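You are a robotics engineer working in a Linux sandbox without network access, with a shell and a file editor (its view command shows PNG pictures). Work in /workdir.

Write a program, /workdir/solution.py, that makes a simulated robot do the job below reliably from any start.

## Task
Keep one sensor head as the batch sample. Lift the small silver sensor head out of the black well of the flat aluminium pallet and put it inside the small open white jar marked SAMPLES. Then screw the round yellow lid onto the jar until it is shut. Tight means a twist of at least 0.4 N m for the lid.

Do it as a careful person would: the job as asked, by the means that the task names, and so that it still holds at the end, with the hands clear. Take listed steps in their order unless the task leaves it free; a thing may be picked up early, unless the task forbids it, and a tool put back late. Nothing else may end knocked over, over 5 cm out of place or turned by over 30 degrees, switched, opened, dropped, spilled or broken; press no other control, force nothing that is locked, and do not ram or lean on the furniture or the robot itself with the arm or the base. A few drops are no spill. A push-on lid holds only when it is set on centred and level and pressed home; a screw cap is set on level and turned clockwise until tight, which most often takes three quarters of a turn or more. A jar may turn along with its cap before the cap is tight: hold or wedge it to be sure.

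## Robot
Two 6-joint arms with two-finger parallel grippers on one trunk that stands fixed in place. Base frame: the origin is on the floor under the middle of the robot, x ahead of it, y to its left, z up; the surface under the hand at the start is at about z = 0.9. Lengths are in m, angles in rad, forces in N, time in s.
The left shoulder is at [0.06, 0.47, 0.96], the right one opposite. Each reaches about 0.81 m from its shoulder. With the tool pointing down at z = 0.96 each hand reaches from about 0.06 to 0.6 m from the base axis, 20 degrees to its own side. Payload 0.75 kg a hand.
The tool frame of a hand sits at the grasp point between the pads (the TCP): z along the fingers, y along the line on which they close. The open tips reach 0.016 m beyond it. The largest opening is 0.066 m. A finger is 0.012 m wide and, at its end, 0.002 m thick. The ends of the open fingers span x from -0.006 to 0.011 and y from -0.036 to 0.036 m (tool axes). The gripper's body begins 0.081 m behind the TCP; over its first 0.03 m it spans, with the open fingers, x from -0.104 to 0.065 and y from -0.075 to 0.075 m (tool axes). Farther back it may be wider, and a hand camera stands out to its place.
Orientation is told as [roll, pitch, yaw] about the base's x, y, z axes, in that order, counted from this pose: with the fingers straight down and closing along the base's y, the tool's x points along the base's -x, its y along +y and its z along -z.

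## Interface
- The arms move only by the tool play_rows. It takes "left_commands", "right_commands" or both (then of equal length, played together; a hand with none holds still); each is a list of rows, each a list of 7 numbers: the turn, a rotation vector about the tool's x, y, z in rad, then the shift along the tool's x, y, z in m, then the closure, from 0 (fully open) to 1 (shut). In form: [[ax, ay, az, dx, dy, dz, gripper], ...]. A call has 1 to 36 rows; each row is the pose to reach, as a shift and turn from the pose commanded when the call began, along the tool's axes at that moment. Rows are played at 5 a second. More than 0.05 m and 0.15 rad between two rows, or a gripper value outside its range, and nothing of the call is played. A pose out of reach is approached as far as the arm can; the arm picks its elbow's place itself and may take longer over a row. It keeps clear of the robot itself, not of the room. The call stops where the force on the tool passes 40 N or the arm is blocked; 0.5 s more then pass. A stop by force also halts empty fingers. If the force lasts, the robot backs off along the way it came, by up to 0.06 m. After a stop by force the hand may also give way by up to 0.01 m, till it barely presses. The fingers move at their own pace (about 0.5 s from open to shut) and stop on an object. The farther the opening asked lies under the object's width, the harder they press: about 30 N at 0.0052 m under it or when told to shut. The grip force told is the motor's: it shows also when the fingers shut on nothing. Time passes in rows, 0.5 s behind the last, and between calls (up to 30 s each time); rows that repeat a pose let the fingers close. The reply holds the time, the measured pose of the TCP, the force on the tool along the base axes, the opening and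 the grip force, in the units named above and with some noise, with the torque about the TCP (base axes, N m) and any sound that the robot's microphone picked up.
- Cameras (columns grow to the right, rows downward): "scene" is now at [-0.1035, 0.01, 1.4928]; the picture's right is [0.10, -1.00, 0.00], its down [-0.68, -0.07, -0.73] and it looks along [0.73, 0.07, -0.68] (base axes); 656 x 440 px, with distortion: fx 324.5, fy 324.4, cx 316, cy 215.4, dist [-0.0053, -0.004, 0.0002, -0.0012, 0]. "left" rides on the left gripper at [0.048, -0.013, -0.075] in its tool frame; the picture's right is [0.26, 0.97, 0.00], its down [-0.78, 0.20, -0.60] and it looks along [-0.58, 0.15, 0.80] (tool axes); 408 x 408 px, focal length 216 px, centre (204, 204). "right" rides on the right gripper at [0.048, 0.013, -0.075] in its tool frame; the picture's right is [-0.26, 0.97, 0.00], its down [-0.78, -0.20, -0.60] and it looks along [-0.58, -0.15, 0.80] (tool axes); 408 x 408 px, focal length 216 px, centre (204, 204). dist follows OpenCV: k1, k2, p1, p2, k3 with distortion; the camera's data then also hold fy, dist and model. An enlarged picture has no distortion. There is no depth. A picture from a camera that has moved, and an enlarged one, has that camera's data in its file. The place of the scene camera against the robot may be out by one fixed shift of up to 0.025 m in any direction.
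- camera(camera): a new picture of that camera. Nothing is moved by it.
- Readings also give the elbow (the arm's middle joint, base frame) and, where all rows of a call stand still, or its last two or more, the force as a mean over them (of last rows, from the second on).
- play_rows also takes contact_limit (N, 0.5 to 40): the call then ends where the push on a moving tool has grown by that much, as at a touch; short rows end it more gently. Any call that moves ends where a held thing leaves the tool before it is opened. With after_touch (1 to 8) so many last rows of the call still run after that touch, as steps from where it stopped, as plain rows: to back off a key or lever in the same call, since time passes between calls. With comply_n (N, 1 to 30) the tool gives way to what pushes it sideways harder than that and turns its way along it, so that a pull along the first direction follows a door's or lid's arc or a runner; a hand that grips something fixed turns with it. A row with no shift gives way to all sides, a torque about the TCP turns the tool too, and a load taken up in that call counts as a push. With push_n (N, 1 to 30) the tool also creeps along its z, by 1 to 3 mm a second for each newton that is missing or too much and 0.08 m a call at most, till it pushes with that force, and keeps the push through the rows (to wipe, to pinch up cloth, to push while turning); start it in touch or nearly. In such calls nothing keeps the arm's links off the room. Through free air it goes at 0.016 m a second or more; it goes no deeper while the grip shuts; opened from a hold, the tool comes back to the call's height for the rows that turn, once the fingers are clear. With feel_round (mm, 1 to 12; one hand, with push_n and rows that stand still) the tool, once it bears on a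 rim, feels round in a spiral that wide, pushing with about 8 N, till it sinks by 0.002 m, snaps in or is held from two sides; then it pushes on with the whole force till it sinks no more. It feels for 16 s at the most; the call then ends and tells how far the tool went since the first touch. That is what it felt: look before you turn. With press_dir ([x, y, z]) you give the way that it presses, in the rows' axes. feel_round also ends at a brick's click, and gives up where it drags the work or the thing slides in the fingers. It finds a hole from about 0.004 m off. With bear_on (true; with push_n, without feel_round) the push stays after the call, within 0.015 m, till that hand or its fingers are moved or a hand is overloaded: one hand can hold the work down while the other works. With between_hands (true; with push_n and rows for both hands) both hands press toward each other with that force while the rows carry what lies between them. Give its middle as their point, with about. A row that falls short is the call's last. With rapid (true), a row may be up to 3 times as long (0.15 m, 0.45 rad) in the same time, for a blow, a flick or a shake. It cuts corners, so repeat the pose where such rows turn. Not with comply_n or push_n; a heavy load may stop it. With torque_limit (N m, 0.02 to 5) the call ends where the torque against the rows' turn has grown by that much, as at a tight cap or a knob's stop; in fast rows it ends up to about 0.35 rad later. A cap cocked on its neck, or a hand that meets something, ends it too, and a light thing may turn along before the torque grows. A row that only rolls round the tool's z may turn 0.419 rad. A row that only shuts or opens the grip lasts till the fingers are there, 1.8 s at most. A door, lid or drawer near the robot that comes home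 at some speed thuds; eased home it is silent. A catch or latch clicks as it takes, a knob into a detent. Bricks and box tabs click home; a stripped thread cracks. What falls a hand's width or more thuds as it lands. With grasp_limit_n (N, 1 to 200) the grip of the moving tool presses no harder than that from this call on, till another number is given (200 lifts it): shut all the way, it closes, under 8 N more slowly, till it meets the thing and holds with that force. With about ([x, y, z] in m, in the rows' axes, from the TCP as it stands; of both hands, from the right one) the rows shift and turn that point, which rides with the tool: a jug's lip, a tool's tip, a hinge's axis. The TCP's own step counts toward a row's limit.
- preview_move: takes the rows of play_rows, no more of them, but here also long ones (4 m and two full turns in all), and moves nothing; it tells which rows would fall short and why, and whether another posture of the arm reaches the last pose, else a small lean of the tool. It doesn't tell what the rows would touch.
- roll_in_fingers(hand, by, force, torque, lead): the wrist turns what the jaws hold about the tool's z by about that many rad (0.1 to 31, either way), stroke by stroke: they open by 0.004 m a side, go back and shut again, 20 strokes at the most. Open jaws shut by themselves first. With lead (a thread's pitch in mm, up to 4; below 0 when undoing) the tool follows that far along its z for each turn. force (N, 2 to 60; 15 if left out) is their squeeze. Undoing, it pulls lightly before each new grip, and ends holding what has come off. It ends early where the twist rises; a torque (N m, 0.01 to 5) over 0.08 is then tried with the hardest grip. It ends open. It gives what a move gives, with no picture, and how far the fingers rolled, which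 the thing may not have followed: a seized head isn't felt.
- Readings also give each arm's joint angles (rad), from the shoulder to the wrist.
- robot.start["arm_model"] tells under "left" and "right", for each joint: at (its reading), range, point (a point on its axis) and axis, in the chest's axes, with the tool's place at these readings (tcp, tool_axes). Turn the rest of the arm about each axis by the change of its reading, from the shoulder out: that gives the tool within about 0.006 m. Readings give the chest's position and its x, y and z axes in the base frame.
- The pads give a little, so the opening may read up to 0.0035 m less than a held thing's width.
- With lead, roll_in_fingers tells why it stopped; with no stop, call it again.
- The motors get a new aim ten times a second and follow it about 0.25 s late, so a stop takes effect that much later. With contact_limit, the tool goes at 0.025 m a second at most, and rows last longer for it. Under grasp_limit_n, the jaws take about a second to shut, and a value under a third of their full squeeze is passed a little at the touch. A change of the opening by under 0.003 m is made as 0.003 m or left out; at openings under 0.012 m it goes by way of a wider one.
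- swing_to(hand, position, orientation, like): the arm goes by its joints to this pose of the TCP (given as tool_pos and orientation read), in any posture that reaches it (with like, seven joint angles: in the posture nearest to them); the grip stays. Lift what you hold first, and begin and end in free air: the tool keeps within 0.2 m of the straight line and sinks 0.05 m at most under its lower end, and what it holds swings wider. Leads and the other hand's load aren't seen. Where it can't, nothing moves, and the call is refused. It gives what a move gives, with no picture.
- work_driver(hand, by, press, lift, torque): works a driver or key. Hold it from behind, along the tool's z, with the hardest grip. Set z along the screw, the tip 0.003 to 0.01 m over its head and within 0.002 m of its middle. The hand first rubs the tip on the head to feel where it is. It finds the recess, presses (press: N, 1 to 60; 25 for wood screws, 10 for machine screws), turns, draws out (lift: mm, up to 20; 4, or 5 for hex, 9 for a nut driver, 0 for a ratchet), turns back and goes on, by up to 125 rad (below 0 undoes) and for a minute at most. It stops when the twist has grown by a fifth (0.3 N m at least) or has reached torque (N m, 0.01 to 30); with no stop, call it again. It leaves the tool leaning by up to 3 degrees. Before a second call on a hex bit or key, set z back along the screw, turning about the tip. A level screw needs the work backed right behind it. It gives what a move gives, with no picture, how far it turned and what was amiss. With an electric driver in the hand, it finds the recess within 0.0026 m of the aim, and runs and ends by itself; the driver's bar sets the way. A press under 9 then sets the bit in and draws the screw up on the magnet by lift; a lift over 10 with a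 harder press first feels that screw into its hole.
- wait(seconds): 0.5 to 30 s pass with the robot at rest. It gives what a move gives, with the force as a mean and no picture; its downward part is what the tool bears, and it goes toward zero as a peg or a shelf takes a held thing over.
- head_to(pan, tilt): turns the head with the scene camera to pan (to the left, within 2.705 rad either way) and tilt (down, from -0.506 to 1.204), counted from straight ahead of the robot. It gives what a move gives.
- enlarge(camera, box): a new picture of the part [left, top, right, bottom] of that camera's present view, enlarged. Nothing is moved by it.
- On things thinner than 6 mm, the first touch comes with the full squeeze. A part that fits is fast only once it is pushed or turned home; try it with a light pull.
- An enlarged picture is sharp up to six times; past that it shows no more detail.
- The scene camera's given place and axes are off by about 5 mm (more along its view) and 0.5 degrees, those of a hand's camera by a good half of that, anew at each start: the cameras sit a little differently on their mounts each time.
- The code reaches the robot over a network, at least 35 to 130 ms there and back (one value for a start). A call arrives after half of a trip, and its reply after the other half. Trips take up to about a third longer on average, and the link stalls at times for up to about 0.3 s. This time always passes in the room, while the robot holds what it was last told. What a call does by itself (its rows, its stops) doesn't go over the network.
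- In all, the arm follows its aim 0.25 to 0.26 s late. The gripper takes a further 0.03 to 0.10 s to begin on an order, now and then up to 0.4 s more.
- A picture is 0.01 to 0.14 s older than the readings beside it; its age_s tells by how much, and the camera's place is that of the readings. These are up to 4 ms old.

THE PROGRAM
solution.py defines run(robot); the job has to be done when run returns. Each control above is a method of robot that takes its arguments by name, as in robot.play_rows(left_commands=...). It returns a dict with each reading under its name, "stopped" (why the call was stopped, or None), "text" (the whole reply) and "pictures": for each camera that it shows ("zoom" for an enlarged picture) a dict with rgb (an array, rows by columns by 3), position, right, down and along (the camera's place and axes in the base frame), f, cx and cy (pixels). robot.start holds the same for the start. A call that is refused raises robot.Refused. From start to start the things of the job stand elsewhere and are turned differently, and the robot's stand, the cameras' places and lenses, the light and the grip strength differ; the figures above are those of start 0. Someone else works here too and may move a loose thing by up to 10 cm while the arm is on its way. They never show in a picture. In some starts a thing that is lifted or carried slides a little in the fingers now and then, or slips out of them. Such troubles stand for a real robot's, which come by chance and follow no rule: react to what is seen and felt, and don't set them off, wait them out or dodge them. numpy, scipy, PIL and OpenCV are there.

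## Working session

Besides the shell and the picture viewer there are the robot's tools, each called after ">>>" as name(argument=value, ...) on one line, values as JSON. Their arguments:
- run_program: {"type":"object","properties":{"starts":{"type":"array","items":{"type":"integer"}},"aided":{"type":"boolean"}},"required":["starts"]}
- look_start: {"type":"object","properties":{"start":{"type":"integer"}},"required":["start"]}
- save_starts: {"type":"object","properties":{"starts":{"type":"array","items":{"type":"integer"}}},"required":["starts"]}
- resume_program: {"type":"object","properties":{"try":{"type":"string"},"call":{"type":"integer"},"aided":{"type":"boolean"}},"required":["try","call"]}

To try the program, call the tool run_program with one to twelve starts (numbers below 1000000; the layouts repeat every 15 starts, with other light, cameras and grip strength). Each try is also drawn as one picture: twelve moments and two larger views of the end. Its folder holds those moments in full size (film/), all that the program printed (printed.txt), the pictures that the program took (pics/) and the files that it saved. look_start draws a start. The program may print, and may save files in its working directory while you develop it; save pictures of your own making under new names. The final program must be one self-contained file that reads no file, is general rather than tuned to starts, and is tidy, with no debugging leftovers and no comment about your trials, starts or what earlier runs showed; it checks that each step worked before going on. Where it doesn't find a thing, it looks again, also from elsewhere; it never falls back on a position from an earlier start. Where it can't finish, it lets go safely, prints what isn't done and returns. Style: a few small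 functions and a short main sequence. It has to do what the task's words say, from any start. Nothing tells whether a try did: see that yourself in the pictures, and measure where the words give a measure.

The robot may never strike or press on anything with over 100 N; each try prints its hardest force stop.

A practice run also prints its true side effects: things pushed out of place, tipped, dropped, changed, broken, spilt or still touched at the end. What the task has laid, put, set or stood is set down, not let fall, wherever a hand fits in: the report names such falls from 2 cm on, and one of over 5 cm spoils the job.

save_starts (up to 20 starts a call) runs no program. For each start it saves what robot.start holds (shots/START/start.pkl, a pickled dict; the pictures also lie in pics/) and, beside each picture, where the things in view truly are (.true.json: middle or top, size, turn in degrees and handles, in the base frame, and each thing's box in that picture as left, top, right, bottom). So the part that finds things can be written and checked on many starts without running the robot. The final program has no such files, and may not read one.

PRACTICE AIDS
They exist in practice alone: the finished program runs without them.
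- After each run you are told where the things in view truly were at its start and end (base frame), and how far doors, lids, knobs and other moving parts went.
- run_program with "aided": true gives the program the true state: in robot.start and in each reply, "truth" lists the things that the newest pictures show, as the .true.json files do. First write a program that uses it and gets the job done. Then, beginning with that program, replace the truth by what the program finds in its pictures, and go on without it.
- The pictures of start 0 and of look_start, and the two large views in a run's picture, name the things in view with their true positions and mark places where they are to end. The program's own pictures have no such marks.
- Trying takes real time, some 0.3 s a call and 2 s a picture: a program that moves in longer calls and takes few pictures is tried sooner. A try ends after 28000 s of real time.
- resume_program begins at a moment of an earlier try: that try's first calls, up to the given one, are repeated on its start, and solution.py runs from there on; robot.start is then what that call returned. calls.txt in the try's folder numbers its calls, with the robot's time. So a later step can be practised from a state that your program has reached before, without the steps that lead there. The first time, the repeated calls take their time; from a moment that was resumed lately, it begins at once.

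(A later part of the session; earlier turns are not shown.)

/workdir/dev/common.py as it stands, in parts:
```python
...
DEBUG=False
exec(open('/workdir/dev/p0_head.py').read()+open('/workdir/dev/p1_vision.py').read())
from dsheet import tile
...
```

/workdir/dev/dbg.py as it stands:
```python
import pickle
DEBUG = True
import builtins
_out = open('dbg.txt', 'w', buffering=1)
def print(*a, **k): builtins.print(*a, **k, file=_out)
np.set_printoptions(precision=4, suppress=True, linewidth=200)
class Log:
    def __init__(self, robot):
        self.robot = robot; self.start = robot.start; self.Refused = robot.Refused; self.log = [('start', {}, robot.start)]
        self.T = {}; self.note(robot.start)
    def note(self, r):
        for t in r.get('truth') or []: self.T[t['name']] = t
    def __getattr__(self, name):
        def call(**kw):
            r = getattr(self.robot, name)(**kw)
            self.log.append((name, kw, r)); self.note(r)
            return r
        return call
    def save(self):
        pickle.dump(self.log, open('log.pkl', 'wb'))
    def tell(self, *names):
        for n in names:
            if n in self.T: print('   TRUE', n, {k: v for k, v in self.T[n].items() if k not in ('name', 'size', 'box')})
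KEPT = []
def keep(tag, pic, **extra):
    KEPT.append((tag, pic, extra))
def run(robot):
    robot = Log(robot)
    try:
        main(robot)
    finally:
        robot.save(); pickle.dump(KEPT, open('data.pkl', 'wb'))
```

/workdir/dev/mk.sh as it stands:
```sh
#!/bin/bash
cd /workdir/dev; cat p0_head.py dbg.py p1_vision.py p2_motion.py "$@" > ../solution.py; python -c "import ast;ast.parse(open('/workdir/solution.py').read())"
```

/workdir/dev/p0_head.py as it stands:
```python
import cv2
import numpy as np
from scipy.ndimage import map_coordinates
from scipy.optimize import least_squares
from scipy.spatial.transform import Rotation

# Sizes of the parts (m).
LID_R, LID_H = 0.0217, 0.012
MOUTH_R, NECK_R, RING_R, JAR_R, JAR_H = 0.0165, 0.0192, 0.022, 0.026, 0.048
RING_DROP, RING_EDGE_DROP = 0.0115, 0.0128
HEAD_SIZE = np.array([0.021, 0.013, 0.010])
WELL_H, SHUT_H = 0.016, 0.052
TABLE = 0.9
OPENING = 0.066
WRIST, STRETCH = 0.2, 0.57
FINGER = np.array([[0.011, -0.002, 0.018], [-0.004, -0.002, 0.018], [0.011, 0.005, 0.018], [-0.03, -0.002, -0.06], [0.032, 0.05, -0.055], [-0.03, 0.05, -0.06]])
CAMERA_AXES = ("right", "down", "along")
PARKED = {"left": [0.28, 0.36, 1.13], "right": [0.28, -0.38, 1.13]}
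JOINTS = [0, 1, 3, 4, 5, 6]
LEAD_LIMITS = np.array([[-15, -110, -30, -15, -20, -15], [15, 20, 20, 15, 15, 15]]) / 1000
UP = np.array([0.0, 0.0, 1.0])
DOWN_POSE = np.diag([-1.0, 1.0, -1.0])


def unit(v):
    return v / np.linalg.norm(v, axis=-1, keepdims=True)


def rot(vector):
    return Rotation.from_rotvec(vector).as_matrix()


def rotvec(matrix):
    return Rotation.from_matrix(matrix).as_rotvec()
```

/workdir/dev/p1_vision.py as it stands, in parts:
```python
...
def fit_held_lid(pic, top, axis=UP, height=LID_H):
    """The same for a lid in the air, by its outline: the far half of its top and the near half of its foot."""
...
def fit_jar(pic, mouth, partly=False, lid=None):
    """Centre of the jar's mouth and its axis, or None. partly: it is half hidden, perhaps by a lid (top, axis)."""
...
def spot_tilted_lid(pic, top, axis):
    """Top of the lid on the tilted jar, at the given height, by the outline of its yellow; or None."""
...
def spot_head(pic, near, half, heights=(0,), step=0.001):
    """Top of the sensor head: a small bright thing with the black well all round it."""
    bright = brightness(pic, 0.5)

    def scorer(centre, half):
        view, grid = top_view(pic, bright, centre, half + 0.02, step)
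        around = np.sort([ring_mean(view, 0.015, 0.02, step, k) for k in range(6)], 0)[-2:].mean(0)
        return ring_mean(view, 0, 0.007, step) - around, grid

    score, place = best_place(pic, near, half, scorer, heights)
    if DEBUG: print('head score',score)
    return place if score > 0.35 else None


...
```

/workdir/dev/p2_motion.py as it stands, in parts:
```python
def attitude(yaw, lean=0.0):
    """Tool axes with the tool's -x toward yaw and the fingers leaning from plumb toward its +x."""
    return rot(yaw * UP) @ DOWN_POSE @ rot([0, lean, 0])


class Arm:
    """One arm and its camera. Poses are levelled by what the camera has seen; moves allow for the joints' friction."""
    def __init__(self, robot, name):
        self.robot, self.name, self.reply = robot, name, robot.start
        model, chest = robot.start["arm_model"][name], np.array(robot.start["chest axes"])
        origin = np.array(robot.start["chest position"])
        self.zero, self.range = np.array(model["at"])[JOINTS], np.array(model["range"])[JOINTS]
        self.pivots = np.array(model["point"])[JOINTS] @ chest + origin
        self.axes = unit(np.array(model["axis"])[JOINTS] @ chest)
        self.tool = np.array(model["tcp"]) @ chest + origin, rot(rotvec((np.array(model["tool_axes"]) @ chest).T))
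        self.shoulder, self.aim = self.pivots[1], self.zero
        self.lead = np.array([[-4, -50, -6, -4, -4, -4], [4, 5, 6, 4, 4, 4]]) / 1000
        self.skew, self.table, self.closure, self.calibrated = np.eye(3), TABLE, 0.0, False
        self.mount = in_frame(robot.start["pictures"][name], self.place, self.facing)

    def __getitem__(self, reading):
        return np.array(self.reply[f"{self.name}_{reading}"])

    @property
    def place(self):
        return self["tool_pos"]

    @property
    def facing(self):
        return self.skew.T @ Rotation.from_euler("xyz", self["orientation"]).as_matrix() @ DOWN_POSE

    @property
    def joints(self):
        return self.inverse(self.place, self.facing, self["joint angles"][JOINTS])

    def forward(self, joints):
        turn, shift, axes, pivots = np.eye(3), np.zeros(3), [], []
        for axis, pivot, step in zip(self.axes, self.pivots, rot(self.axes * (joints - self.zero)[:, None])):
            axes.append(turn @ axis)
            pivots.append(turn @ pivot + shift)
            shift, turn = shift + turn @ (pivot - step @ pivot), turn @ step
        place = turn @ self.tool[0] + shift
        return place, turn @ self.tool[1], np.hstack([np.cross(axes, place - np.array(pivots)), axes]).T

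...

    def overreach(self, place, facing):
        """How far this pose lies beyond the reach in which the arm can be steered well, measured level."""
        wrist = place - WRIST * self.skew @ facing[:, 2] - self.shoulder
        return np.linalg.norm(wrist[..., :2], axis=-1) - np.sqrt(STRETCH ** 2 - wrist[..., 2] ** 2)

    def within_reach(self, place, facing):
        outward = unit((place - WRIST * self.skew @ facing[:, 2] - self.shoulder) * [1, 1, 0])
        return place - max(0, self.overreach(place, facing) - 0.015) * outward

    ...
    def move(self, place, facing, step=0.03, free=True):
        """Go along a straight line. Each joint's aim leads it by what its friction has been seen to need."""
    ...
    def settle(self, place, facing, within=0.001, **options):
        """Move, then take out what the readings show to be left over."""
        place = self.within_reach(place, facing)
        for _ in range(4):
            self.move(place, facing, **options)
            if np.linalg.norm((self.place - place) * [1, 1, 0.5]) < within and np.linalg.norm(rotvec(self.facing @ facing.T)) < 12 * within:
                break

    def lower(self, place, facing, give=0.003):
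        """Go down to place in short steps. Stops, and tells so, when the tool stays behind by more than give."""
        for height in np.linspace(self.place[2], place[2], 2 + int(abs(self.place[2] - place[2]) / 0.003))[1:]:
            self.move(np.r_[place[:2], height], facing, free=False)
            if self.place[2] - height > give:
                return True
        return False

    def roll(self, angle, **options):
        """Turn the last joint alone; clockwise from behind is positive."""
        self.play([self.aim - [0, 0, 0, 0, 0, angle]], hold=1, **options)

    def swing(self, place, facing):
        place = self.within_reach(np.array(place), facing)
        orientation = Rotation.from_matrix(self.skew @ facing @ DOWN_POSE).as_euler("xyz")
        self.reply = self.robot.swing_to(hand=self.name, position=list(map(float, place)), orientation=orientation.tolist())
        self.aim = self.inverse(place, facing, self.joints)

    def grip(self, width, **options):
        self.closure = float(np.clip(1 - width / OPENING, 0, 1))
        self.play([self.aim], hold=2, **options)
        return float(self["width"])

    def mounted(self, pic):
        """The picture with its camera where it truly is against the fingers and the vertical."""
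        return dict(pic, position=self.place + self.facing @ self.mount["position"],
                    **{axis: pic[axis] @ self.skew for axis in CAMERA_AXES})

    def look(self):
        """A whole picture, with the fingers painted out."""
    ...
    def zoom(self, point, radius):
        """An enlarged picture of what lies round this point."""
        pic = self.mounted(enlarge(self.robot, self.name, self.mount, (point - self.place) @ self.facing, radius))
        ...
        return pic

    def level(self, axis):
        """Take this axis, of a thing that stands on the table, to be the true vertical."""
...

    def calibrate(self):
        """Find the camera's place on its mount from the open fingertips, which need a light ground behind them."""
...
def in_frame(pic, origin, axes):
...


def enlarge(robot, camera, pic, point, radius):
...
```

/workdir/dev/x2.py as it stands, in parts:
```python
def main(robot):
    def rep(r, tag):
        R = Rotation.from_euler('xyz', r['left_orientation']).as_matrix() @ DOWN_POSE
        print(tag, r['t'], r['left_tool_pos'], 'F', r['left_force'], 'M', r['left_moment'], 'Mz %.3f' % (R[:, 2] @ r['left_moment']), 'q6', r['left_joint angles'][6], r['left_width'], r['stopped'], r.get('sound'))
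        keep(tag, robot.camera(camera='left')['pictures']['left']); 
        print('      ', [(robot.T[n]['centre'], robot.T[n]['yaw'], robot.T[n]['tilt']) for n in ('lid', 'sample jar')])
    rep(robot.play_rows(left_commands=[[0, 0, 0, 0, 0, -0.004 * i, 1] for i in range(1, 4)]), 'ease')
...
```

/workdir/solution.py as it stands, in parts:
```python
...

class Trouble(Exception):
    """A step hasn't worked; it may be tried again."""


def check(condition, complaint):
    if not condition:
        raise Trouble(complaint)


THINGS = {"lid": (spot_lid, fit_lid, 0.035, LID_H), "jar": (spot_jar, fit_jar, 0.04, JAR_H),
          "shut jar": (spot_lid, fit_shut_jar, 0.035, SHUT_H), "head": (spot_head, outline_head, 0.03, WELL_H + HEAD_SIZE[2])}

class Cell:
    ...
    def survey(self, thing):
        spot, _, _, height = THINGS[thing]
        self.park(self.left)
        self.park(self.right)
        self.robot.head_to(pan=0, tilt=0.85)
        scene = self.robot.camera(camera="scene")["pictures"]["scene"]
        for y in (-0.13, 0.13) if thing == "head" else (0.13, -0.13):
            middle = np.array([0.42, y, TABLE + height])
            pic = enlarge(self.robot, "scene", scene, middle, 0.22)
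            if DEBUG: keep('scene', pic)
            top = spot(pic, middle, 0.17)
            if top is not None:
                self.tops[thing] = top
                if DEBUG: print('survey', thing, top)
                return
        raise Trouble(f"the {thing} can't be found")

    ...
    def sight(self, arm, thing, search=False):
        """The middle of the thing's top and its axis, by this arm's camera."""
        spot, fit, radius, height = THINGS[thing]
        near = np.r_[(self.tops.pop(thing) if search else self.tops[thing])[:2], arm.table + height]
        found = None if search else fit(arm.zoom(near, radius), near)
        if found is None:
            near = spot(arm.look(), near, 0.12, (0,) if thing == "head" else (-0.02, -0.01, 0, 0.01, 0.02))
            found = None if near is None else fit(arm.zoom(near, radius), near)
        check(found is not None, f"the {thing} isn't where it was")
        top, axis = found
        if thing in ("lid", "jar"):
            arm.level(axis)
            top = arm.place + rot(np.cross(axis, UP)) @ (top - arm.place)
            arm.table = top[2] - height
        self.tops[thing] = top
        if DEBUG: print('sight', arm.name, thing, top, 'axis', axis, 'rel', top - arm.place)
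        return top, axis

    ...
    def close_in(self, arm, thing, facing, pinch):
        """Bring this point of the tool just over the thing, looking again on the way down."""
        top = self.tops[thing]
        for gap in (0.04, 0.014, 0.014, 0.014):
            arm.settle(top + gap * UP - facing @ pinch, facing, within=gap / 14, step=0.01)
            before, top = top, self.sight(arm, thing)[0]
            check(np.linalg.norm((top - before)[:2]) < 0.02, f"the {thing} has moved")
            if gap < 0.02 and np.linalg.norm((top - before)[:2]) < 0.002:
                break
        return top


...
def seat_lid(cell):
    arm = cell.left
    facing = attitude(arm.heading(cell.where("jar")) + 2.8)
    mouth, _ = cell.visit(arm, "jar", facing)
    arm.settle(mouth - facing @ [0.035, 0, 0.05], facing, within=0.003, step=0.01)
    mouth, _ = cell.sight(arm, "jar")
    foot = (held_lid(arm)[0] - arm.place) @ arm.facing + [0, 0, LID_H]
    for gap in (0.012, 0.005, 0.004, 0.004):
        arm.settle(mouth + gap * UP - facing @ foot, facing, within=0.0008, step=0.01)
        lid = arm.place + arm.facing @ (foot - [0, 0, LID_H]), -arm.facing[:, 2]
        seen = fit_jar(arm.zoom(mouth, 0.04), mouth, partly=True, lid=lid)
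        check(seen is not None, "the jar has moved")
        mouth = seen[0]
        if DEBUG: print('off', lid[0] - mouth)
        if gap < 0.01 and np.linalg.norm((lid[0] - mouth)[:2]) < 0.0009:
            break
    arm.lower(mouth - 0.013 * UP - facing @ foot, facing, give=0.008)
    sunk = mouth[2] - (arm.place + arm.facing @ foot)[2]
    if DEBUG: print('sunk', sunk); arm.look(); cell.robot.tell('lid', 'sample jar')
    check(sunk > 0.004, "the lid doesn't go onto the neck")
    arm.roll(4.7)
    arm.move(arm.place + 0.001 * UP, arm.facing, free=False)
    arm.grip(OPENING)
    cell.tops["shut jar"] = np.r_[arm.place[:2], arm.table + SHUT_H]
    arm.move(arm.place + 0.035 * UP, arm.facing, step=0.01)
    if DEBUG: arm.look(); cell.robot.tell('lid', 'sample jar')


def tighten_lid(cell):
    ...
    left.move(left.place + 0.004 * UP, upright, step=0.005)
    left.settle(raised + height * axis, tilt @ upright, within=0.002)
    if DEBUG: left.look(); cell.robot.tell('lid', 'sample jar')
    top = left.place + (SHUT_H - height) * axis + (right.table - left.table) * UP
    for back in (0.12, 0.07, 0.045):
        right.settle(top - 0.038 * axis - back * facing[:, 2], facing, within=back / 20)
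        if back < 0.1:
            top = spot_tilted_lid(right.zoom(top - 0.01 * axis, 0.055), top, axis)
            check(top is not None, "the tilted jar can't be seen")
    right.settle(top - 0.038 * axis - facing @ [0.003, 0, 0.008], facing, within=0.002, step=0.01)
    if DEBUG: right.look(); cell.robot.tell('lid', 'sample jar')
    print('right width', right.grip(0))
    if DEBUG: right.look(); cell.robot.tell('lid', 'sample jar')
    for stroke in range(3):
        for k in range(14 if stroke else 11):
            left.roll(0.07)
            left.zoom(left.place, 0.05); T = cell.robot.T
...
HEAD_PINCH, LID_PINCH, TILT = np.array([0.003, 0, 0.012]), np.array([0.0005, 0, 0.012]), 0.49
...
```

```bash
cd /workdir; cat > dev/p3_task.py <<'EOF'
# For each thing: how to spot it, how to fit it, how wide a view it needs and how high its top is over the table.
THINGS = {"lid": (spot_lid, fit_lid, 0.035, LID_H),
          "jar": (spot_jar, fit_jar, 0.04, JAR_H),
          "shut jar": (spot_lid, fit_shut_jar, 0.035, SHUT_H),
          "sensor head": (spot_head, outline_head, 0.03, WELL_H + HEAD_SIZE[2])}


class Cell:
    """The two arms, where the things were last seen, and which steps are done."""

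    def __init__(self, robot):
        self.robot, self.left, self.right = robot, Arm(robot, "left"), Arm(robot, "right")
        self.tops, self.done, self.pallet, self.jar_moved = {}, set(), None, np.zeros(3)

    def park(self, arm):
        """Out of the way; a hand that holds something waits over where it took it."""
        place, facing = (arm.taken[0] + 0.08 * UP, arm.taken[1]) if arm.holding else (np.array(PARKED[arm.name]), DOWN_POSE)
        if np.linalg.norm(arm.place - place) > 0.03:
            arm.travel(place, facing)

    def survey(self, thing):
        """Look for the thing with the head's camera."""
        spot, _, _, height = THINGS[thing]
        self.park(self.left)
        self.park(self.right)
        self.robot.head_to(pan=0, tilt=0.85)
        scene = self.robot.camera(camera="scene")["pictures"]["scene"]
        for y in (-0.13, 0.13) if thing == "sensor head" else (0.13, -0.13):
            middle = np.array([0.42, y, TABLE + height])
            pic = enlarge(self.robot, "scene", scene, middle, 0.22)
            if DEBUG: keep('scene', pic)
            top = spot(pic, middle, 0.17)
            if top is not None:
                if DEBUG: print('survey', thing, top)
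                return top
        raise Trouble(f"the {thing} can't be found")

    def where(self, thing):
        if thing not in self.tops:
            self.tops[thing] = self.survey(thing)
        return self.tops[thing]

    def sight(self, arm, thing, search=False):
        """The middle of the thing's top and its axis by this arm's camera, or None."""
        spot, fit, radius, height = THINGS[thing]
        near = np.r_[self.tops[thing][:2], arm.table + height]
        if search:
            near = spot(arm.look(), near, 0.12, (0,) if thing == "sensor head" else (-0.02, -0.01, 0, 0.01, 0.02))
        found = None if near is None else fit(arm.zoom(near, radius), near)
        if found is None:
            return None if search else self.sight(arm, thing, search=True)
        top, axis = found
        if thing in ("lid", "jar"):
            arm.level(axis)
            top = arm.place + rot(np.cross(axis, UP)) @ (top - arm.place)
            arm.table = top[2] - height
        self.tops[thing] = top
        if DEBUG: print('sight', arm.name, thing, top, 'axis', axis, 'rel', top - arm.place)
        return top, axis

    def visit(self, arm, thing, facing):
        """Bring the arm near the thing and find it, looking from several places if need be."""
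        hover = self.where(thing) - facing @ [0.035, 0, 0.1]
        self.park(self.left if arm is self.right else self.right)
        for step in ([0, 0, 0], [0.05, 0, 0.01], [0, -0.06, 0.01], [-0.05, 0, 0.01], [0, 0.06, 0.01]):
            arm.travel(hover + step, facing)
            if not arm.calibrated:
                arm.calibrate()
            found = arm.calibrated and self.sight(arm, thing, search=True)
            if found:
                return found
        del self.tops[thing]
        raise Trouble(f"the {thing} isn't where it was")

    def follow(self, arm, thing):
        """A new look at the thing, which should still be about where it was."""
        before, found = self.tops[thing], self.sight(arm, thing)
        check(found and np.linalg.norm((found[0] - before)[:2]) < 0.015, f"the {thing} has been moved")
        return found[0]

    def close_in(self, arm, thing, facing, pinch):
        """Bring this point of the tool just over the thing, looking again on the way down."""
        top = self.tops[thing]
        for gap in (0.04, 0.014, 0.014, 0.014):
            arm.settle(top + gap * UP - facing @ pinch, facing, within=gap / 12, step=0.015)
            before, top = top, self.follow(arm, thing)
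            if gap < 0.02 and np.linalg.norm((top - before)[:2]) < 0.002:
                break
        return top

    def take(self, arm, thing, facing, pinch, depth, width):
        """Shut the fingers on the thing, this deep under its top."""
        top = self.close_in(arm, thing, facing, pinch)
        arm.settle(top - depth * UP - facing @ pinch, facing, within=0.0012, step=0.008)
        arm.seize(thing, width)
        return top


def leaning(arm, place, lean):
    """A hand that leans back toward its shoulder with its camera on top, clear of the last joint's stop."""
    return attitude(arm.heading(place) + np.pi + (0.35 if arm.name == "right" else -0.35), lean)


def free_spot(cell, thing):
    """The nearest place, with a free way to it, at which the hands can work on the thing."""
    top = cell.tops[thing]
    spots = top + np.mgrid[-0.2:0.2:0.005, -0.2:0.2:0.005, 0:1].reshape(3, -1).T
    others = [(cell.pallet, 0.16)] + [(cell.tops[name], 0.08) for name in ("lid", "jar") if name != thing and name in cell.tops]
    room = np.min([np.linalg.norm((np.linspace(top, spots, 12) - middle)[..., :2], axis=-1) - radius for middle, radius in others], 0)
    faults = [-room[-1], -room.min(0) - 0.015, min(top[0], FRONT) - spots[:, 0],
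              cell.left.overreach(spots + 0.02 * UP, DOWN_POSE) + 0.025]
    if thing == "jar":
        faults.append(cell.right.overreach(spots, leaning(cell.right, top, 0.6)) + 0.01)
    return spots[np.argmin(np.linalg.norm(spots - top, axis=1) + 10 * np.maximum(faults, 0).sum(0))]


def shift(cell, thing, way):
    """Carry a thing low over the table, with whichever hand reaches both ends better."""
    ends = cell.tops[thing] + np.array([0 * way, way])
    arm = min((cell.left, cell.right), key=lambda arm: arm.overreach(ends, leaning(arm, ends[0], 0.6)).max())
    facing = leaning(arm, ends[0], 0.6)
    depth, width = (0.005, 2 * LID_R) if thing == "lid" else (THINGS[thing][3] - 0.015, 2 * JAR_R)
    arm.grip(OPENING)
    cell.visit(arm, thing, facing)
    check(np.linalg.norm((cell.tops[thing] - ends[0])[:2]) < 0.035, f"the {thing} has been moved")
    cell.take(arm, thing, facing, FINGERTIP_PINCH, depth, width)
    start = arm.place
    if DEBUG: print('shift', thing, way, arm.name)
    try:
        arm.move(start + 0.008 * UP, facing, step=0.008)
        arm.settle(start + way + 0.008 * UP, facing, within=0.004, step=0.015)
    finally:
        way = (arm.place - start) * [1, 1, 0]
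        cell.tops[thing], cell.jar_moved = cell.tops[thing] + way, cell.jar_moved + way * (thing != "lid")
        arm.set_down(start + way, facing)


def fetch(cell, arm, thing, facing, height):
    """Find the thing, and shift it if the arm can't work at this height over it."""
    arm.grip(OPENING)
    top, _ = cell.visit(arm, thing, facing)
    if DEBUG: print('overreach', arm.name, thing, arm.overreach(top + height * UP, facing))
    if arm.overreach(top + height * UP, facing) > 0:
        shift(cell, thing, free_spot(cell, thing) - top)


def take_head(cell):
    arm = cell.right
    cell.where("lid")
    cell.pallet = cell.where("sensor head") if cell.pallet is None else cell.pallet
    fetch(cell, arm, "jar", leaning(arm, cell.where("jar"), 0.65), 0)
    top, length = cell.visit(arm, "sensor head", leaning(arm, cell.where("sensor head"), 0.5))
    length = length * np.sign(length @ (arm.shoulder - top))
    facing = attitude(np.arctan2(length[1], length[0]), 0.5)
    arm.grip(0.036)
    top = cell.close_in(arm, "sensor head", facing, FINGERTIP_PINCH)
    arm.settle(top + 0.001 * UP - facing @ FINGERTIP_PINCH, facing, within=0.0015, step=0.005)
    arm.lower(top - 0.009 * UP - facing @ FINGERTIP_PINCH, facing, give=0.0015)
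    arm.seize("sensor head", HEAD_SIZE[1])


def bag_head(cell):
    arm = cell.right
    if not arm.holding:
        take_head(cell)
    mouth, _ = cell.visit(arm, "jar", leaning(arm, cell.where("jar"), 0.5))
    facing = leaning(arm, mouth, 0.5 if arm.overreach(mouth, leaning(arm, mouth, 0.5)) < 0 else 0.68)
    if arm.overreach(mouth, facing) > 0.01:
        arm.put_back()
        raise Trouble("the jar is out of reach")
    arm.settle(mouth - facing @ [0.035, 0, 0.055], facing, within=0.003, step=0.01)
    mouth = cell.follow(arm, "jar")
    arm.settle(mouth + 0.014 * UP - facing @ FINGERTIP_PINCH, facing, within=0.0015, step=0.01)
    seen = fit_jar(arm.zoom(mouth, 0.04), mouth, partly=True)
    if DEBUG: print('partly', seen, mouth)
    arm.settle(mouth - 0.004 * UP - facing @ FINGERTIP_PINCH, facing, within=0.0015, step=0.005)
    if DEBUG: arm.zoom(mouth, 0.04); cell.robot.tell('sensor head', 'sample jar')
    arm.grip(arm["width"] + 0.005)
    arm.move(arm.place + 0.04 * UP, facing, step=0.01)
    arm.grip(OPENING)
    cell.follow(arm, "jar")
    if DEBUG: cell.robot.tell('sensor head', 'sample jar')


def take_lid(cell):
    arm = cell.left
    fetch(cell, arm, "jar", attitude(arm.heading(cell.where("jar")) + 2.8), 0.02)
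    heading, away = arm.heading(cell.where("lid")), cell.where("lid") - cell.where("jar")
    facing = attitude(heading + (np.arctan2(away[1], away[0]) - heading + 0.3) % np.pi - 0.3)
    fetch(cell, arm, "lid", facing, 0.01)
    cell.visit(arm, "lid", facing)
    cell.take(arm, "lid", facing, AXIS_PINCH, 0.0045, 2 * LID_R)


def held_lid(arm):
    """The middle of the held lid's foot, in the tool's frame."""
    near = arm.place + arm.facing @ [0, 0, 0.007]
    found = fit_held_lid(arm.zoom(near, 0.035), near, -arm.facing[:, 2])
    check(found, "the lid has slid in the fingers")
    if DEBUG: print('held', (found[0] - arm.place) @ arm.facing, found[1] @ arm.facing)
    return (found[0] - LID_H * found[1] - arm.place) @ arm.facing


def start_lid(cell):
    arm = cell.left
    if not arm.holding:
        take_lid(cell)
    facing = attitude(arm.heading(cell.where("jar")) + 2.8)
    mouth, _ = cell.visit(arm, "jar", facing)
    if arm.overreach(mouth + 0.02 * UP, facing) > 0.01:
        arm.put_back()
        raise Trouble("the jar is out of reach")
    arm.settle(mouth - facing @ [0.035, 0, 0.05], facing, within=0.003, step=0.01)
    mouth, foot = cell.follow(arm, "jar"), held_lid(arm)
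    for gap in (0.012, 0.005, 0.004, 0.004, 0.004):
        arm.settle(mouth + gap * UP - facing @ foot, facing, within=0.0008 + (gap > 0.01) * 0.001, step=0.01)
        lid = arm.place + arm.facing @ (foot - [0, 0, LID_H]), -arm.facing[:, 2]
        seen = fit_jar(arm.zoom(mouth, 0.04), mouth, partly=True, lid=lid)
        check(seen, "the jar has been moved")
        mouth = seen[0]
        if DEBUG: print('off', lid[0] - mouth)
        if gap < 0.01 and np.linalg.norm((lid[0] - mouth)[:2]) < 0.0009:
            break
    arm.lower(mouth - 0.013 * UP - facing @ foot, facing, give=0.008)
    sunk = mouth[2] - (arm.place + arm.facing @ foot)[2]
    if DEBUG: print('sunk', sunk); arm.look(); cell.robot.tell('lid', 'sample jar')
    check(sunk > 0.004, "the lid doesn't go onto the neck")
    arm.roll(3.2)
    arm.move(arm.place + 0.001 * UP, arm.facing, free=False)
    arm.grip(OPENING)
    cell.tops["shut jar"] = np.r_[arm.place[:2], arm.table + SHUT_H]
    arm.move(arm.place + 0.035 * UP, arm.facing, step=0.01)
    if DEBUG: arm.look(); cell.robot.tell('lid', 'sample jar')


def hold_tilted_jar(arm, top, axis, facing):
    """Take the body of the jar, which the other hand holds by its lid."""
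    arm.grip(OPENING)
    for back in (0.12, 0.07, 0.045):
        arm.settle(top - 0.038 * axis - back * facing[:, 2], facing, within=back / 20)
        if back < 0.1:
            top = spot_tilted_lid(arm.zoom(top - 0.01 * axis, 0.055), top, axis)
            check(top is not None, "the tilted jar can't be seen")
    arm.settle(top - 0.038 * axis - facing @ [0.003, 0, 0.008], facing, within=0.002, step=0.01)
    arm.seize("jar", 2 * JAR_R)


def turn_tight(arm):
    """Turn the lid in short strokes, taking a new grip between them, till the wrist feels it tight."""
    turned = 0.2
    for _ in range(80):
        step = 0.14 if arm.twist < 0.12 else 0.07
        arm.roll(step)
        turned += step
        if DEBUG: print('twist %.2f %.2f' % (turned, arm.twist))
        if arm.twist > 0.46:
            arm.roll(0.08)
            if DEBUG: print('twist final %.2f' % arm.twist)
            arm.roll(-0.04)
            return
        if turned > 0.9 and arm.twist < 0.2:
            arm.grip(0.054)
            arm.roll(-turned)
            arm.seize("lid", 2 * LID_R)
            turned = 0
    raise Trouble("the lid doesn't get tight")


def tighten_lid(cell):
    """The hands don't both fit round the upright jar, so one tilts it by the lid for the other to hold."""
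    left, right = cell.left, cell.right
    facing = leaning(right, cell.where("shut jar"), 0.7)
    toward = unit(facing[:, 2] * [1, 1, 0])
    upright, tilt = attitude(np.arctan2(-toward[1], -toward[0]) + 0.3), rot(TILT * np.cross(UP, toward))
    left.grip(OPENING)
    cell.visit(left, "shut jar", upright)
    top = cell.take(left, "shut jar", upright, AXIS_PINCH, 0.004, 2 * LID_R)
    start, axis = left.place, tilt @ UP
    tilted = top - SHUT_H * UP + (JAR_R * np.sin(TILT) + 0.002) * UP + SHUT_H * axis
    try:
        left.move(start + 0.004 * UP, upright, step=0.005)
        left.settle(tilted + tilt @ (start - top), tilt @ upright, within=0.002)
        hold_tilted_jar(right, tilted + (right.table - left.table) * UP, axis, facing)
        if DEBUG: right.look(); cell.robot.tell('lid', 'sample jar')
        turn_tight(left)
        if DEBUG: right.look(); cell.robot.tell('lid', 'sample jar')
    finally:
        if np.linalg.norm(right.place - tilted) < 0.1:
            right.grip(OPENING)
            right.move(right.place - 0.08 * facing[:, 2], facing, step=0.015)
        cell.park(right)
        left.set_down(start, tilt.T @ left.facing)


def return_jar(cell):
    """See that the jar stands upright, and put it back if it has been shifted far."""
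    if np.linalg.norm(cell.jar_moved) > 0.03:
        shift(cell, "shut jar", -cell.jar_moved)


STEPS = {bag_head: "the sensor head isn't in the jar", start_lid: "the lid isn't on the jar",
         tighten_lid: "the lid isn't tight", return_jar: "the jar isn't back in its place"}


def main(robot):
    cell = Cell(robot)
    for _ in range(6):
        try:
            for step in [step for step in STEPS if step not in cell.done]:
                if DEBUG: print('==', step.__name__, len(robot.log) - 1)
                step(cell)
                cell.done.add(step)
            break
        except (Trouble, robot.Refused) as trouble:
            print("TROUBLE:", trouble)
            if DEBUG: cell.left.look(); cell.right.look(); keep('scene', robot.camera(camera='scene')['pictures']['scene']); robot.tell('lid', 'sample jar', 'sensor head')
    for arm in (cell.left, cell.right):
        if arm.holding:
            arm.put_back()
        cell.park(arm)
    if DEBUG: keep('scene', robot.camera(camera='scene')['pictures']['scene']); print('END'); robot.tell('lid', 'sample jar', 'sensor head')
    for step in STEPS:
        if step not in cell.done:
            print("Not done:", STEPS[step])
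EOF
python - <<'EOF'
s=open('/workdir/dev/p2_motion.py').read()
s='''class Trouble(Exception):
    """A step hasn't worked; it may be tried again."""


def check(condition, complaint):
    if not condition:
        raise Trouble(complaint)


'''+s
s=s.replace('''        self.mount = in_frame(robot.start["pictures"][name], self.place, self.facing)
''','''        self.mount, self.taken = in_frame(robot.start["pictures"][name], self.place, self.facing), None
        self.swing(np.array(PARKED[name]), DOWN_POSE)
''')
s=s.replace("        place = self.within_reach(np.array(place), facing)\n","")
s=s.replace('''    def forward(self''','''    @property
    def twist(self):
        """The clockwise torque that the wrist puts on what it holds."""
        return -self["moment"] @ self.skew @ self.facing[:, 2]

    @property
    def holding(self):
        return self.closure == 1 and self["width"] > 0.006

    def forward(self''')
s=s.replace('''    def lower(self''','''    def travel(self, place, facing):
        """Move in free air, first rising till what the hand holds would pass over the jar."""
        if self.place[2] < self.table + 0.08:
            self.move(np.r_[self.place[:2], self.table + 0.09], self.facing, step=0.012)
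        self.move(place, facing)

    def lower(self''')
s=s.replace('''    def mounted(self''','''    def seize(self, thing, width):
        self.taken = self.place, self.facing
        if abs(self.grip(0) + 0.0015 - width) > 0.004:
            self.grip(min(width + 0.02, OPENING))
            raise Trouble(f"the fingers have missed the {thing}")

    def set_down(self, place, facing):
        """Lower what the hand holds till it stands, with the tool at about this place; let go and rise clear."""
        if self.holding:
            self.settle(place + 0.004 * UP, facing, within=0.003, step=0.01)
            self.lower(place - 0.004 * UP, facing, give=0.002)
        self.grip(min(self["width"] + 0.025, OPENING) if self.holding else OPENING)
        self.move(self.place + 0.05 * UP, facing, step=0.012)

    def put_back(self):
        self.travel(self.taken[0] + 0.08 * UP, self.taken[1])
        self.set_down(*self.taken)

    def mounted(self''')
open('/workdir/dev/p2_motion.py','w').write(s)
s=open('/workdir/dev/p0_head.py').read()
s=s.replace("TABLE = 0.9\n","TABLE, FRONT, TILT = 0.9, 0.34, 0.49\nFINGERTIP_PINCH, AXIS_PINCH = np.array([0.003, 0, 0.012]), np.array([0.0005, 0, 0.012])\n")
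open('/workdir/dev/p0_head.py','w').write(s)
EOF
dev/mk.sh p3_task.py
cat > dev/sum.sh <<'EOF'
#!/bin/bash
# sum.sh NNN : brief account of each try of a run
for d in /workdir/runs/$1_*; do echo "--- $(basename $d)"; grep -E '^(TROUBLE|Not done|shift|overreach|sunk|twist final|camera shift|==)' $d/dbg.txt | sed 's/  */ /g; s/\[ /[/g; s/ \]/]/g; s/\([0-9]\.[0-9]\{4\}\)[0-9]*/\1/g' | cut -c1-200 | paste -sd'|' ; tail -4 $d/printed.txt 2>/dev/null | cut -c1-200; done
EOF
chmod +x dev/sum.sh
```

```text
(no output)
```

>>> run_program(starts=[6,3,16,20], aided=true)

```text
start 6: the program ran to its end; ended at 179 s after 166 calls; force stops 0; side effects: none; picture: runs/017_start6/film.png
truly, at the start (base frame, m): sensor head middle [0.47, -0.19, 0.921], turned -90.0 degrees; sample jar middle [0.322, -0.095, 0.924], turned 30.0 degrees; lid middle [0.41, 0.05, 0.906], turned -90.0 degrees; conveyor pallet middle [0.47, -0.19, 0.912], turned -90.0 degrees; red emergency stop button middle [0.548, 0.195, 0.965], slid to 0.0 (shut 0.0, open 0.006); blue reset button middle [0.553, 0.275, 0.95], slid to -0.0 (shut 0.0, open 0.003); main switch middle [0.607, 0.185, 0.954], turned to 90.0 degrees (shut 0.0, open 90.0); conveyor switch middle [0.607, 0.245, 0.954], turned to 0.0 degrees (shut 0.0, open 70.0); black camera button middle [0.553, 0.325, 0.95], slid to -0.0 (shut 0.0, open 0.003); top right drawer middle [0.427, -0.118, 0.748], slid to 0.0 (shut 0.0, open 0.36); transfer switch middle [0.607, 0.305, 0.954], turned to 0.0 degrees (shut 0.0, open 70.0); white gauge button middle [0.553, 0.375, 0.95], slid to -0.0 (shut 0.0, open 0.003); cure time dial middle [0.72, 0.03, 1.019], turned to 0.0 degrees (shut 0.0, open 110.0)
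truly, at the end (base frame, m): sample jar middle [0.321, -0.098, 0.924], turned 30.0 degrees; white gauge button middle [0.553, 0.375, 0.95], slid to -0.0 (shut 0.0, open 0.003); black camera button middle [0.553, 0.325, 0.95], slid to -0.0 (shut 0.0, open 0.003); green glue button middle [0.553, 0.425, 0.95], slid to -0.0 (shut 0.0, open 0.003); blue reset button middle [0.553, 0.275, 0.95], slid to -0.0 (shut 0.0, open 0.003); conveyor pallet middle [0.476, -0.188, 0.912], turned -90.0 degrees; red emergency stop button middle [0.548, 0.195, 0.965], slid to 0.0 (shut 0.0, open 0.006); glue dose dial middle [0.607, 0.365, 0.954], turned to 55.0 degrees (shut 0.0, open 110.0); shuttle switch middle [0.607, 0.425, 0.954], turned to 0.0 degrees (shut 0.0, open 70.0); transfer switch middle [0.607, 0.305, 0.954], turned to 0.0 degrees (shut 0.0, open 70.0); conveyor switch middle [0.607, 0.245, 0.954], turned to 0.0 degrees (shut 0.0, open 70.0); lid middle [0.41, 0.05, 0.906], turned -90.0 degrees; main switch middle [0.607, 0.185, 0.954], turned to 90.0 degrees (shut 0.0, open 90.0); purge cup middle [0.55, 0.61, 0.915], turned -90.0 degrees
truly, parts that move: red emergency stop button slides from 0 (shut) to 6 (open) mm: 0 at the start, 0 to 0 on the way, 0 at the end; blue reset button slides from 0 (shut) to 3 (open) mm: -0 at the start, -0 to -0 on the way, -0 at the end; main switch turns from 0 (shut) to 90 (open) degrees: 90 at the start, 90 to 90 on the way, 90 at the end; conveyor switch turns from 0 (shut) to 70 (open) degrees: 0 at the start, 0 to 0 on the way, 0 at the end; black camera button slides from 0 (shut) to 3 (open) mm: -0 at the start, -0 to -0 on the way, -0 at the end; top right drawer slides from 0 (shut) to 360 (open) mm: 0 at the start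, 0 to 0 on the way, 0 at the end; transfer switch turns from 0 (shut) to 70 (open) degrees: 0 at the start, 0 to 0 on the way, 0 at the end; white gauge button slides from 0 (shut) to 3 (open) mm: -0 at the start, -0 to -0 on the way, -0 at the end

start 3: the program ran to its end; ended at 102 s after 123 calls; force stops 0; side effects: part was dragged, not carried; picture: runs/017_start3/film.png
truly, at the start (base frame, m): sensor head middle [0.47, -0.09, 0.921], turned -90.0 degrees; sample jar middle [0.433, 0.075, 0.924], turned 91.0 degrees; lid middle [0.41, 0.15, 0.906], turned -90.0 degrees; red emergency stop button middle [0.548, 0.295, 0.965], slid to 0.0 (shut 0.0, open 0.006); conveyor pallet middle [0.47, -0.09, 0.912], turned -90.0 degrees; main switch middle [0.607, 0.285, 0.954], turned to 90.0 degrees (shut 0.0, open 90.0); blue reset button middle [0.553, 0.375, 0.95], slid to -0.0 (shut 0.0, open 0.003); top right drawer middle [0.427, -0.018, 0.748], slid to 0.0 (shut 0.0, open 0.36); conveyor switch middle [0.607, 0.345, 0.954], turned to 0.0 degrees (shut 0.0, open 70.0)
truly, at the end (base frame, m): sensor head middle [0.495, -0.135, 0.921], turned -89.0 degrees; sample jar middle [0.433, 0.075, 0.924], turned 91.0 degrees; red emergency stop button middle [0.548, 0.295, 0.965], slid to 0.0 (shut 0.0, open 0.006); blue reset button middle [0.553, 0.375, 0.95], slid to -0.0 (shut 0.0, open 0.003); lid middle [0.41, 0.15, 0.906], turned -90.0 degrees; black camera button middle [0.553, 0.425, 0.95], slid to -0.0 (shut 0.0, open 0.003); white gauge button middle [0.553, 0.475, 0.95], slid to -0.0 (shut 0.0, open 0.003); green glue button middle [0.553, 0.525, 0.95], slid to -0.0 (shut 0.0, open 0.003); conveyor switch middle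 [0.607, 0.345, 0.954], turned to 0.0 degrees (shut 0.0, open 70.0); transfer switch middle [0.607, 0.405, 0.954], turned to 0.0 degrees (shut 0.0, open 70.0); main switch middle [0.607, 0.285, 0.954], turned to 90.0 degrees (shut 0.0, open 90.0); glue dose dial middle [0.607, 0.465, 0.954], turned to 55.0 degrees (shut 0.0, open 110.0); shuttle switch middle [0.607, 0.525, 0.954], turned to 0.0 degrees (shut 0.0, open 70.0); conveyor pallet middle [0.47, -0.09, 0.912], turned -90.0 degrees
truly, parts that move: red emergency stop button slides from 0 (shut) to 6 (open) mm: 0 at the start, 0 to 0 on the way, 0 at the end; main switch turns from 0 (shut) to 90 (open) degrees: 90 at the start, 90 to 90 on the way, 90 at the end; blue reset button slides from 0 (shut) to 3 (open) mm: -0 at the start, -0 to -0 on the way, -0 at the end; top right drawer slides from 0 (shut) to 360 (open) mm: 0 at the start, 0 to 0 on the way, 0 at the end; conveyor switch turns from 0 (shut) to 70 (open) degrees: 0 at the start, 0 to 0 on the way, 0 at the end; black camera button slides from 0 (shut) to 3 (open) mm: -0 at the start, -0 to -0 on the way, -0 at the end; white gauge button slides from 0 (shut) to 3 (open) mm: -0 at the start, -0 to -0 on the way, -0 at the end; green glue button slides from 0 (shut) to 3 (open) mm: -0 at the start, -0 to -0 on the way, -0 at the end

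start 16: the program ran to its end; ended at 186 s after 158 calls; force stops 0; side effects: none; picture: runs/017_start16/film.png
truly, at the start (base frame, m): sensor head middle [0.47, -0.14, 0.921], turned -90.0 degrees; sample jar middle [0.379, 0.007, 0.924], turned 18.0 degrees; lid middle [0.41, 0.1, 0.906], turned -90.0 degrees; conveyor pallet middle [0.47, -0.14, 0.912], turned -90.0 degrees; red emergency stop button middle [0.548, 0.245, 0.965], slid to 0.0 (shut 0.0, open 0.006); blue reset button middle [0.553, 0.325, 0.95], slid to -0.0 (shut 0.0, open 0.003); main switch middle [0.607, 0.235, 0.954], turned to 90.0 degrees (shut 0.0, open 90.0); top right drawer middle [0.427, -0.068, 0.748], slid to 0.0 (shut 0.0, open 0.36); conveyor switch middle [0.607, 0.295, 0.954], turned to 0.0 degrees (shut 0.0, open 70.0); black camera button middle [0.553, 0.375, 0.95], slid to -0.0 (shut 0.0, open 0.003)
truly, at the end (base frame, m): sample jar middle [0.455, -0.008, 0.924], turned 11.0 degrees; black camera button middle [0.553, 0.375, 0.95], slid to -0.0 (shut 0.0, open 0.003); blue reset button middle [0.553, 0.325, 0.95], slid to -0.0 (shut 0.0, open 0.003); white gauge button middle [0.553, 0.425, 0.95], slid to -0.0 (shut 0.0, open 0.003); red emergency stop button middle [0.548, 0.245, 0.965], slid to 0.0 (shut 0.0, open 0.006); green glue button middle [0.553, 0.475, 0.95], slid to -0.0 (shut 0.0, open 0.003); lid middle [0.41, 0.1, 0.906], turned -90.0 degrees; transfer switch middle [0.607, 0.355, 0.954], turned to 0.0 degrees (shut 0.0, open 70.0); glue dose dial middle [0.607, 0.415, 0.954], turned to 55.0 degrees (shut 0.0, open 110.0); conveyor switch middle [0.607, 0.295, 0.954], turned to 0.0 degrees (shut 0.0, open 70.0);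 conveyor pallet middle [0.478, -0.138, 0.912], turned -90.0 degrees; shuttle switch middle [0.607, 0.475, 0.954], turned to 0.0 degrees (shut 0.0, open 70.0); main switch middle [0.607, 0.235, 0.954], turned to 90.0 degrees (shut 0.0, open 90.0)
truly, parts that move: red emergency stop button slides from 0 (shut) to 6 (open) mm: 0 at the start, 0 to 0 on the way, 0 at the end; blue reset button slides from 0 (shut) to 3 (open) mm: -0 at the start, -0 to -0 on the way, -0 at the end; main switch turns from 0 (shut) to 90 (open) degrees: 90 at the start, 90 to 90 on the way, 90 at the end; top right drawer slides from 0 (shut) to 360 (open) mm: 0 at the start, 0 to 0 on the way, 0 at the end; conveyor switch turns from 0 (shut) to 70 (open) degrees: 0 at the start, 0 to 0 on the way, 0 at the end; black camera button slides from 0 (shut) to 3 (open) mm: -0 at the start, -0 to -0 on the way, -0 at the end; white gauge button slides from 0 (shut) to 3 (open) mm: -0 at the start, -0 to -0 on the way, -0 at the end; green glue button slides from 0 (shut) to 3 (open) mm: -0 at the start, -0 to -0 on the way, -0 at the end

start 20: the program ran to its end; ended at 181 s after 151 calls; force stops 0; side effects: none; picture: runs/017_start20/film.png
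truly, at the start (base frame, m): sensor head middle [0.47, -0.09, 0.921], turned -90.0 degrees; sample jar middle [0.334, 0.095, 0.924], turned -176.0 degrees; lid middle [0.41, 0.15, 0.906], turned -90.0 degrees; red emergency stop button middle [0.548, 0.295, 0.965], slid to 0.0 (shut 0.0, open 0.006); blue reset button middle [0.553, 0.375, 0.95], slid to -0.0 (shut 0.0, open 0.003); main switch middle [0.607, 0.285, 0.954], turned to 90.0 degrees (shut 0.0, open 90.0); conveyor pallet middle [0.47, -0.09, 0.912], turned -90.0 degrees; conveyor switch middle [0.607, 0.345, 0.954], turned to 0.0 degrees (shut 0.0, open 70.0); black camera button middle [0.553, 0.425, 0.95], slid to -0.0 (shut 0.0, open 0.003); transfer switch middle [0.607, 0.405, 0.954], turned to 0.0 degrees (shut 0.0, open 70.0); white gauge button middle [0.553, 0.475, 0.95], slid to -0.0 (shut 0.0, open 0.003); cure time dial middle [0.72, 0.13, 1.019], turned to 0.0 degrees (shut 0.0, open 110.0); top right drawer middle [0.427, -0.018, 0.748], slid to 0.0 (shut 0.0, open 0.36)
truly, at the end (base frame, m): sample jar middle [0.335, 0.093, 0.924], turned 172.0 degrees; red emergency stop button middle [0.548, 0.295, 0.965], slid to 0.0 (shut 0.0, open 0.006); blue reset button middle [0.553, 0.375, 0.95], slid to -0.0 (shut 0.0, open 0.003); lid middle [0.335, 0.093, 0.946], turned 78.0 degrees; black camera button middle [0.553, 0.425, 0.95], slid to -0.0 (shut 0.0, open 0.003); white gauge button middle [0.553, 0.475, 0.95], slid to -0.0 (shut 0.0, open 0.003); conveyor switch middle [0.607, 0.345, 0.954], turned to 0.0 degrees (shut 0.0, open 70.0); transfer switch middle [0.607, 0.405, 0.954], turned to 0.0 degrees (shut 0.0, open 70.0); main switch middle [0.607, 0.285, 0.954], turned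 to 90.0 degrees (shut 0.0, open 90.0); glue dose dial middle [0.607, 0.465, 0.954], turned to 55.0 degrees (shut 0.0, open 110.0); conveyor pallet middle [0.47, -0.09, 0.912], turned -90.0 degrees
truly, parts that move: red emergency stop button slides from 0 (shut) to 6 (open) mm: 0 at the start, 0 to 0 on the way, 0 at the end; blue reset button slides from 0 (shut) to 3 (open) mm: -0 at the start, -0 to -0 on the way, -0 at the end; main switch turns from 0 (shut) to 90 (open) degrees: 90 at the start, 90 to 90 on the way, 90 at the end; conveyor switch turns from 0 (shut) to 70 (open) degrees: 0 at the start, 0 to 0 on the way, 0 at the end; black camera button slides from 0 (shut) to 3 (open) mm: -0 at the start, -0 to -0 on the way, -0 at the end; transfer switch turns from 0 (shut) to 70 (open) degrees: 0 at the start, 0 to 0 on the way, 0 at the end; white gauge button slides from 0 (shut) to 3 (open) mm: -0 at the start, -0 to -0 on the way, -0 at the end; cure time dial turns from 0 (shut) to 110 (open) degrees: 0 at the start, 0 to 0 on the way, 0 at the end
```

```bash
cd /workdir; dev/sum.sh 017
```

```text
--- 017_start16
== bag_head 2|camera shift [-0.002 -0.0038 0.0021]|overreach right jar -0.0472|== start_lid 49|camera shift [-0.0037 0.0011 0.0037]|TROUBLE: the jar isn't where it was|== start_lid 66|TROUBLE: the jar isn't where it was|== start_lid 84|TROUBLE: the jar isn't where it was|== start_lid 102|TROUBLE: the jar isn't where it was|== start_lid 120|TROUBLE: the jar isn't where it was|== start_lid 138|TROUBLE: the jar isn't where it was|Not done: the lid isn't on the jar|Not done: the lid isn't tight|Not done: the jar isn't back in its place
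--- 017_start20
== bag_head 2|camera shift None|camera shift [0.0018 -0.0018 0.0007]|overreach right jar -0.0294|== start_lid 55|camera shift [-0.001 0.0008 0.001]|overreach left jar -0.0609|overreach left lid -0.0746|sunk 0.0066|== tighten_lid 98|twist final 0.47|== return_jar 149
--- 017_start3
== bag_head 2|camera shift [0.0011 0.0001 -0.0005]|overreach right jar -0.0041|TROUBLE: the sensor head has been moved|== bag_head 27|overreach right jar -0.0042|TROUBLE: the sensor head has been moved|== bag_head 46|overreach right jar -0.0037|TROUBLE: the sensor head has been moved|== bag_head 66|overreach right jar -0.0040|TROUBLE: the sensor head has been moved|== bag_head 84|overreach right jar -0.0034|TROUBLE: the sensor head has been moved|== bag_head 101|overreach right jar -0.0038|TROUBLE: the sensor head has been moved|Not done: the sensor head isn't in the jar|Not done: the lid isn't on the jar|Not done: the lid isn't tight|Not done: the jar isn't back in its place
--- 017_start6
== bag_head 2|camera shift None|camera shift [0.0027 -0.0011 0.0009]|overreach right jar -0.2083|== start_lid 52|camera shift [0.0001 -0.0022 -0.0047]|TROUBLE: the jar isn't where it was|== start_lid 69|TROUBLE: the jar isn't where it was|== start_lid 88|TROUBLE: the jar isn't where it was|== start_lid 107|TROUBLE: the jar isn't where it was|== start_lid 126|TROUBLE: the jar isn't where it was|== start_lid 145|TROUBLE: the jar isn't where it was|Not done: the lid isn't on the jar|Not done: the lid isn't tight|Not done: the jar isn't back in its place
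```

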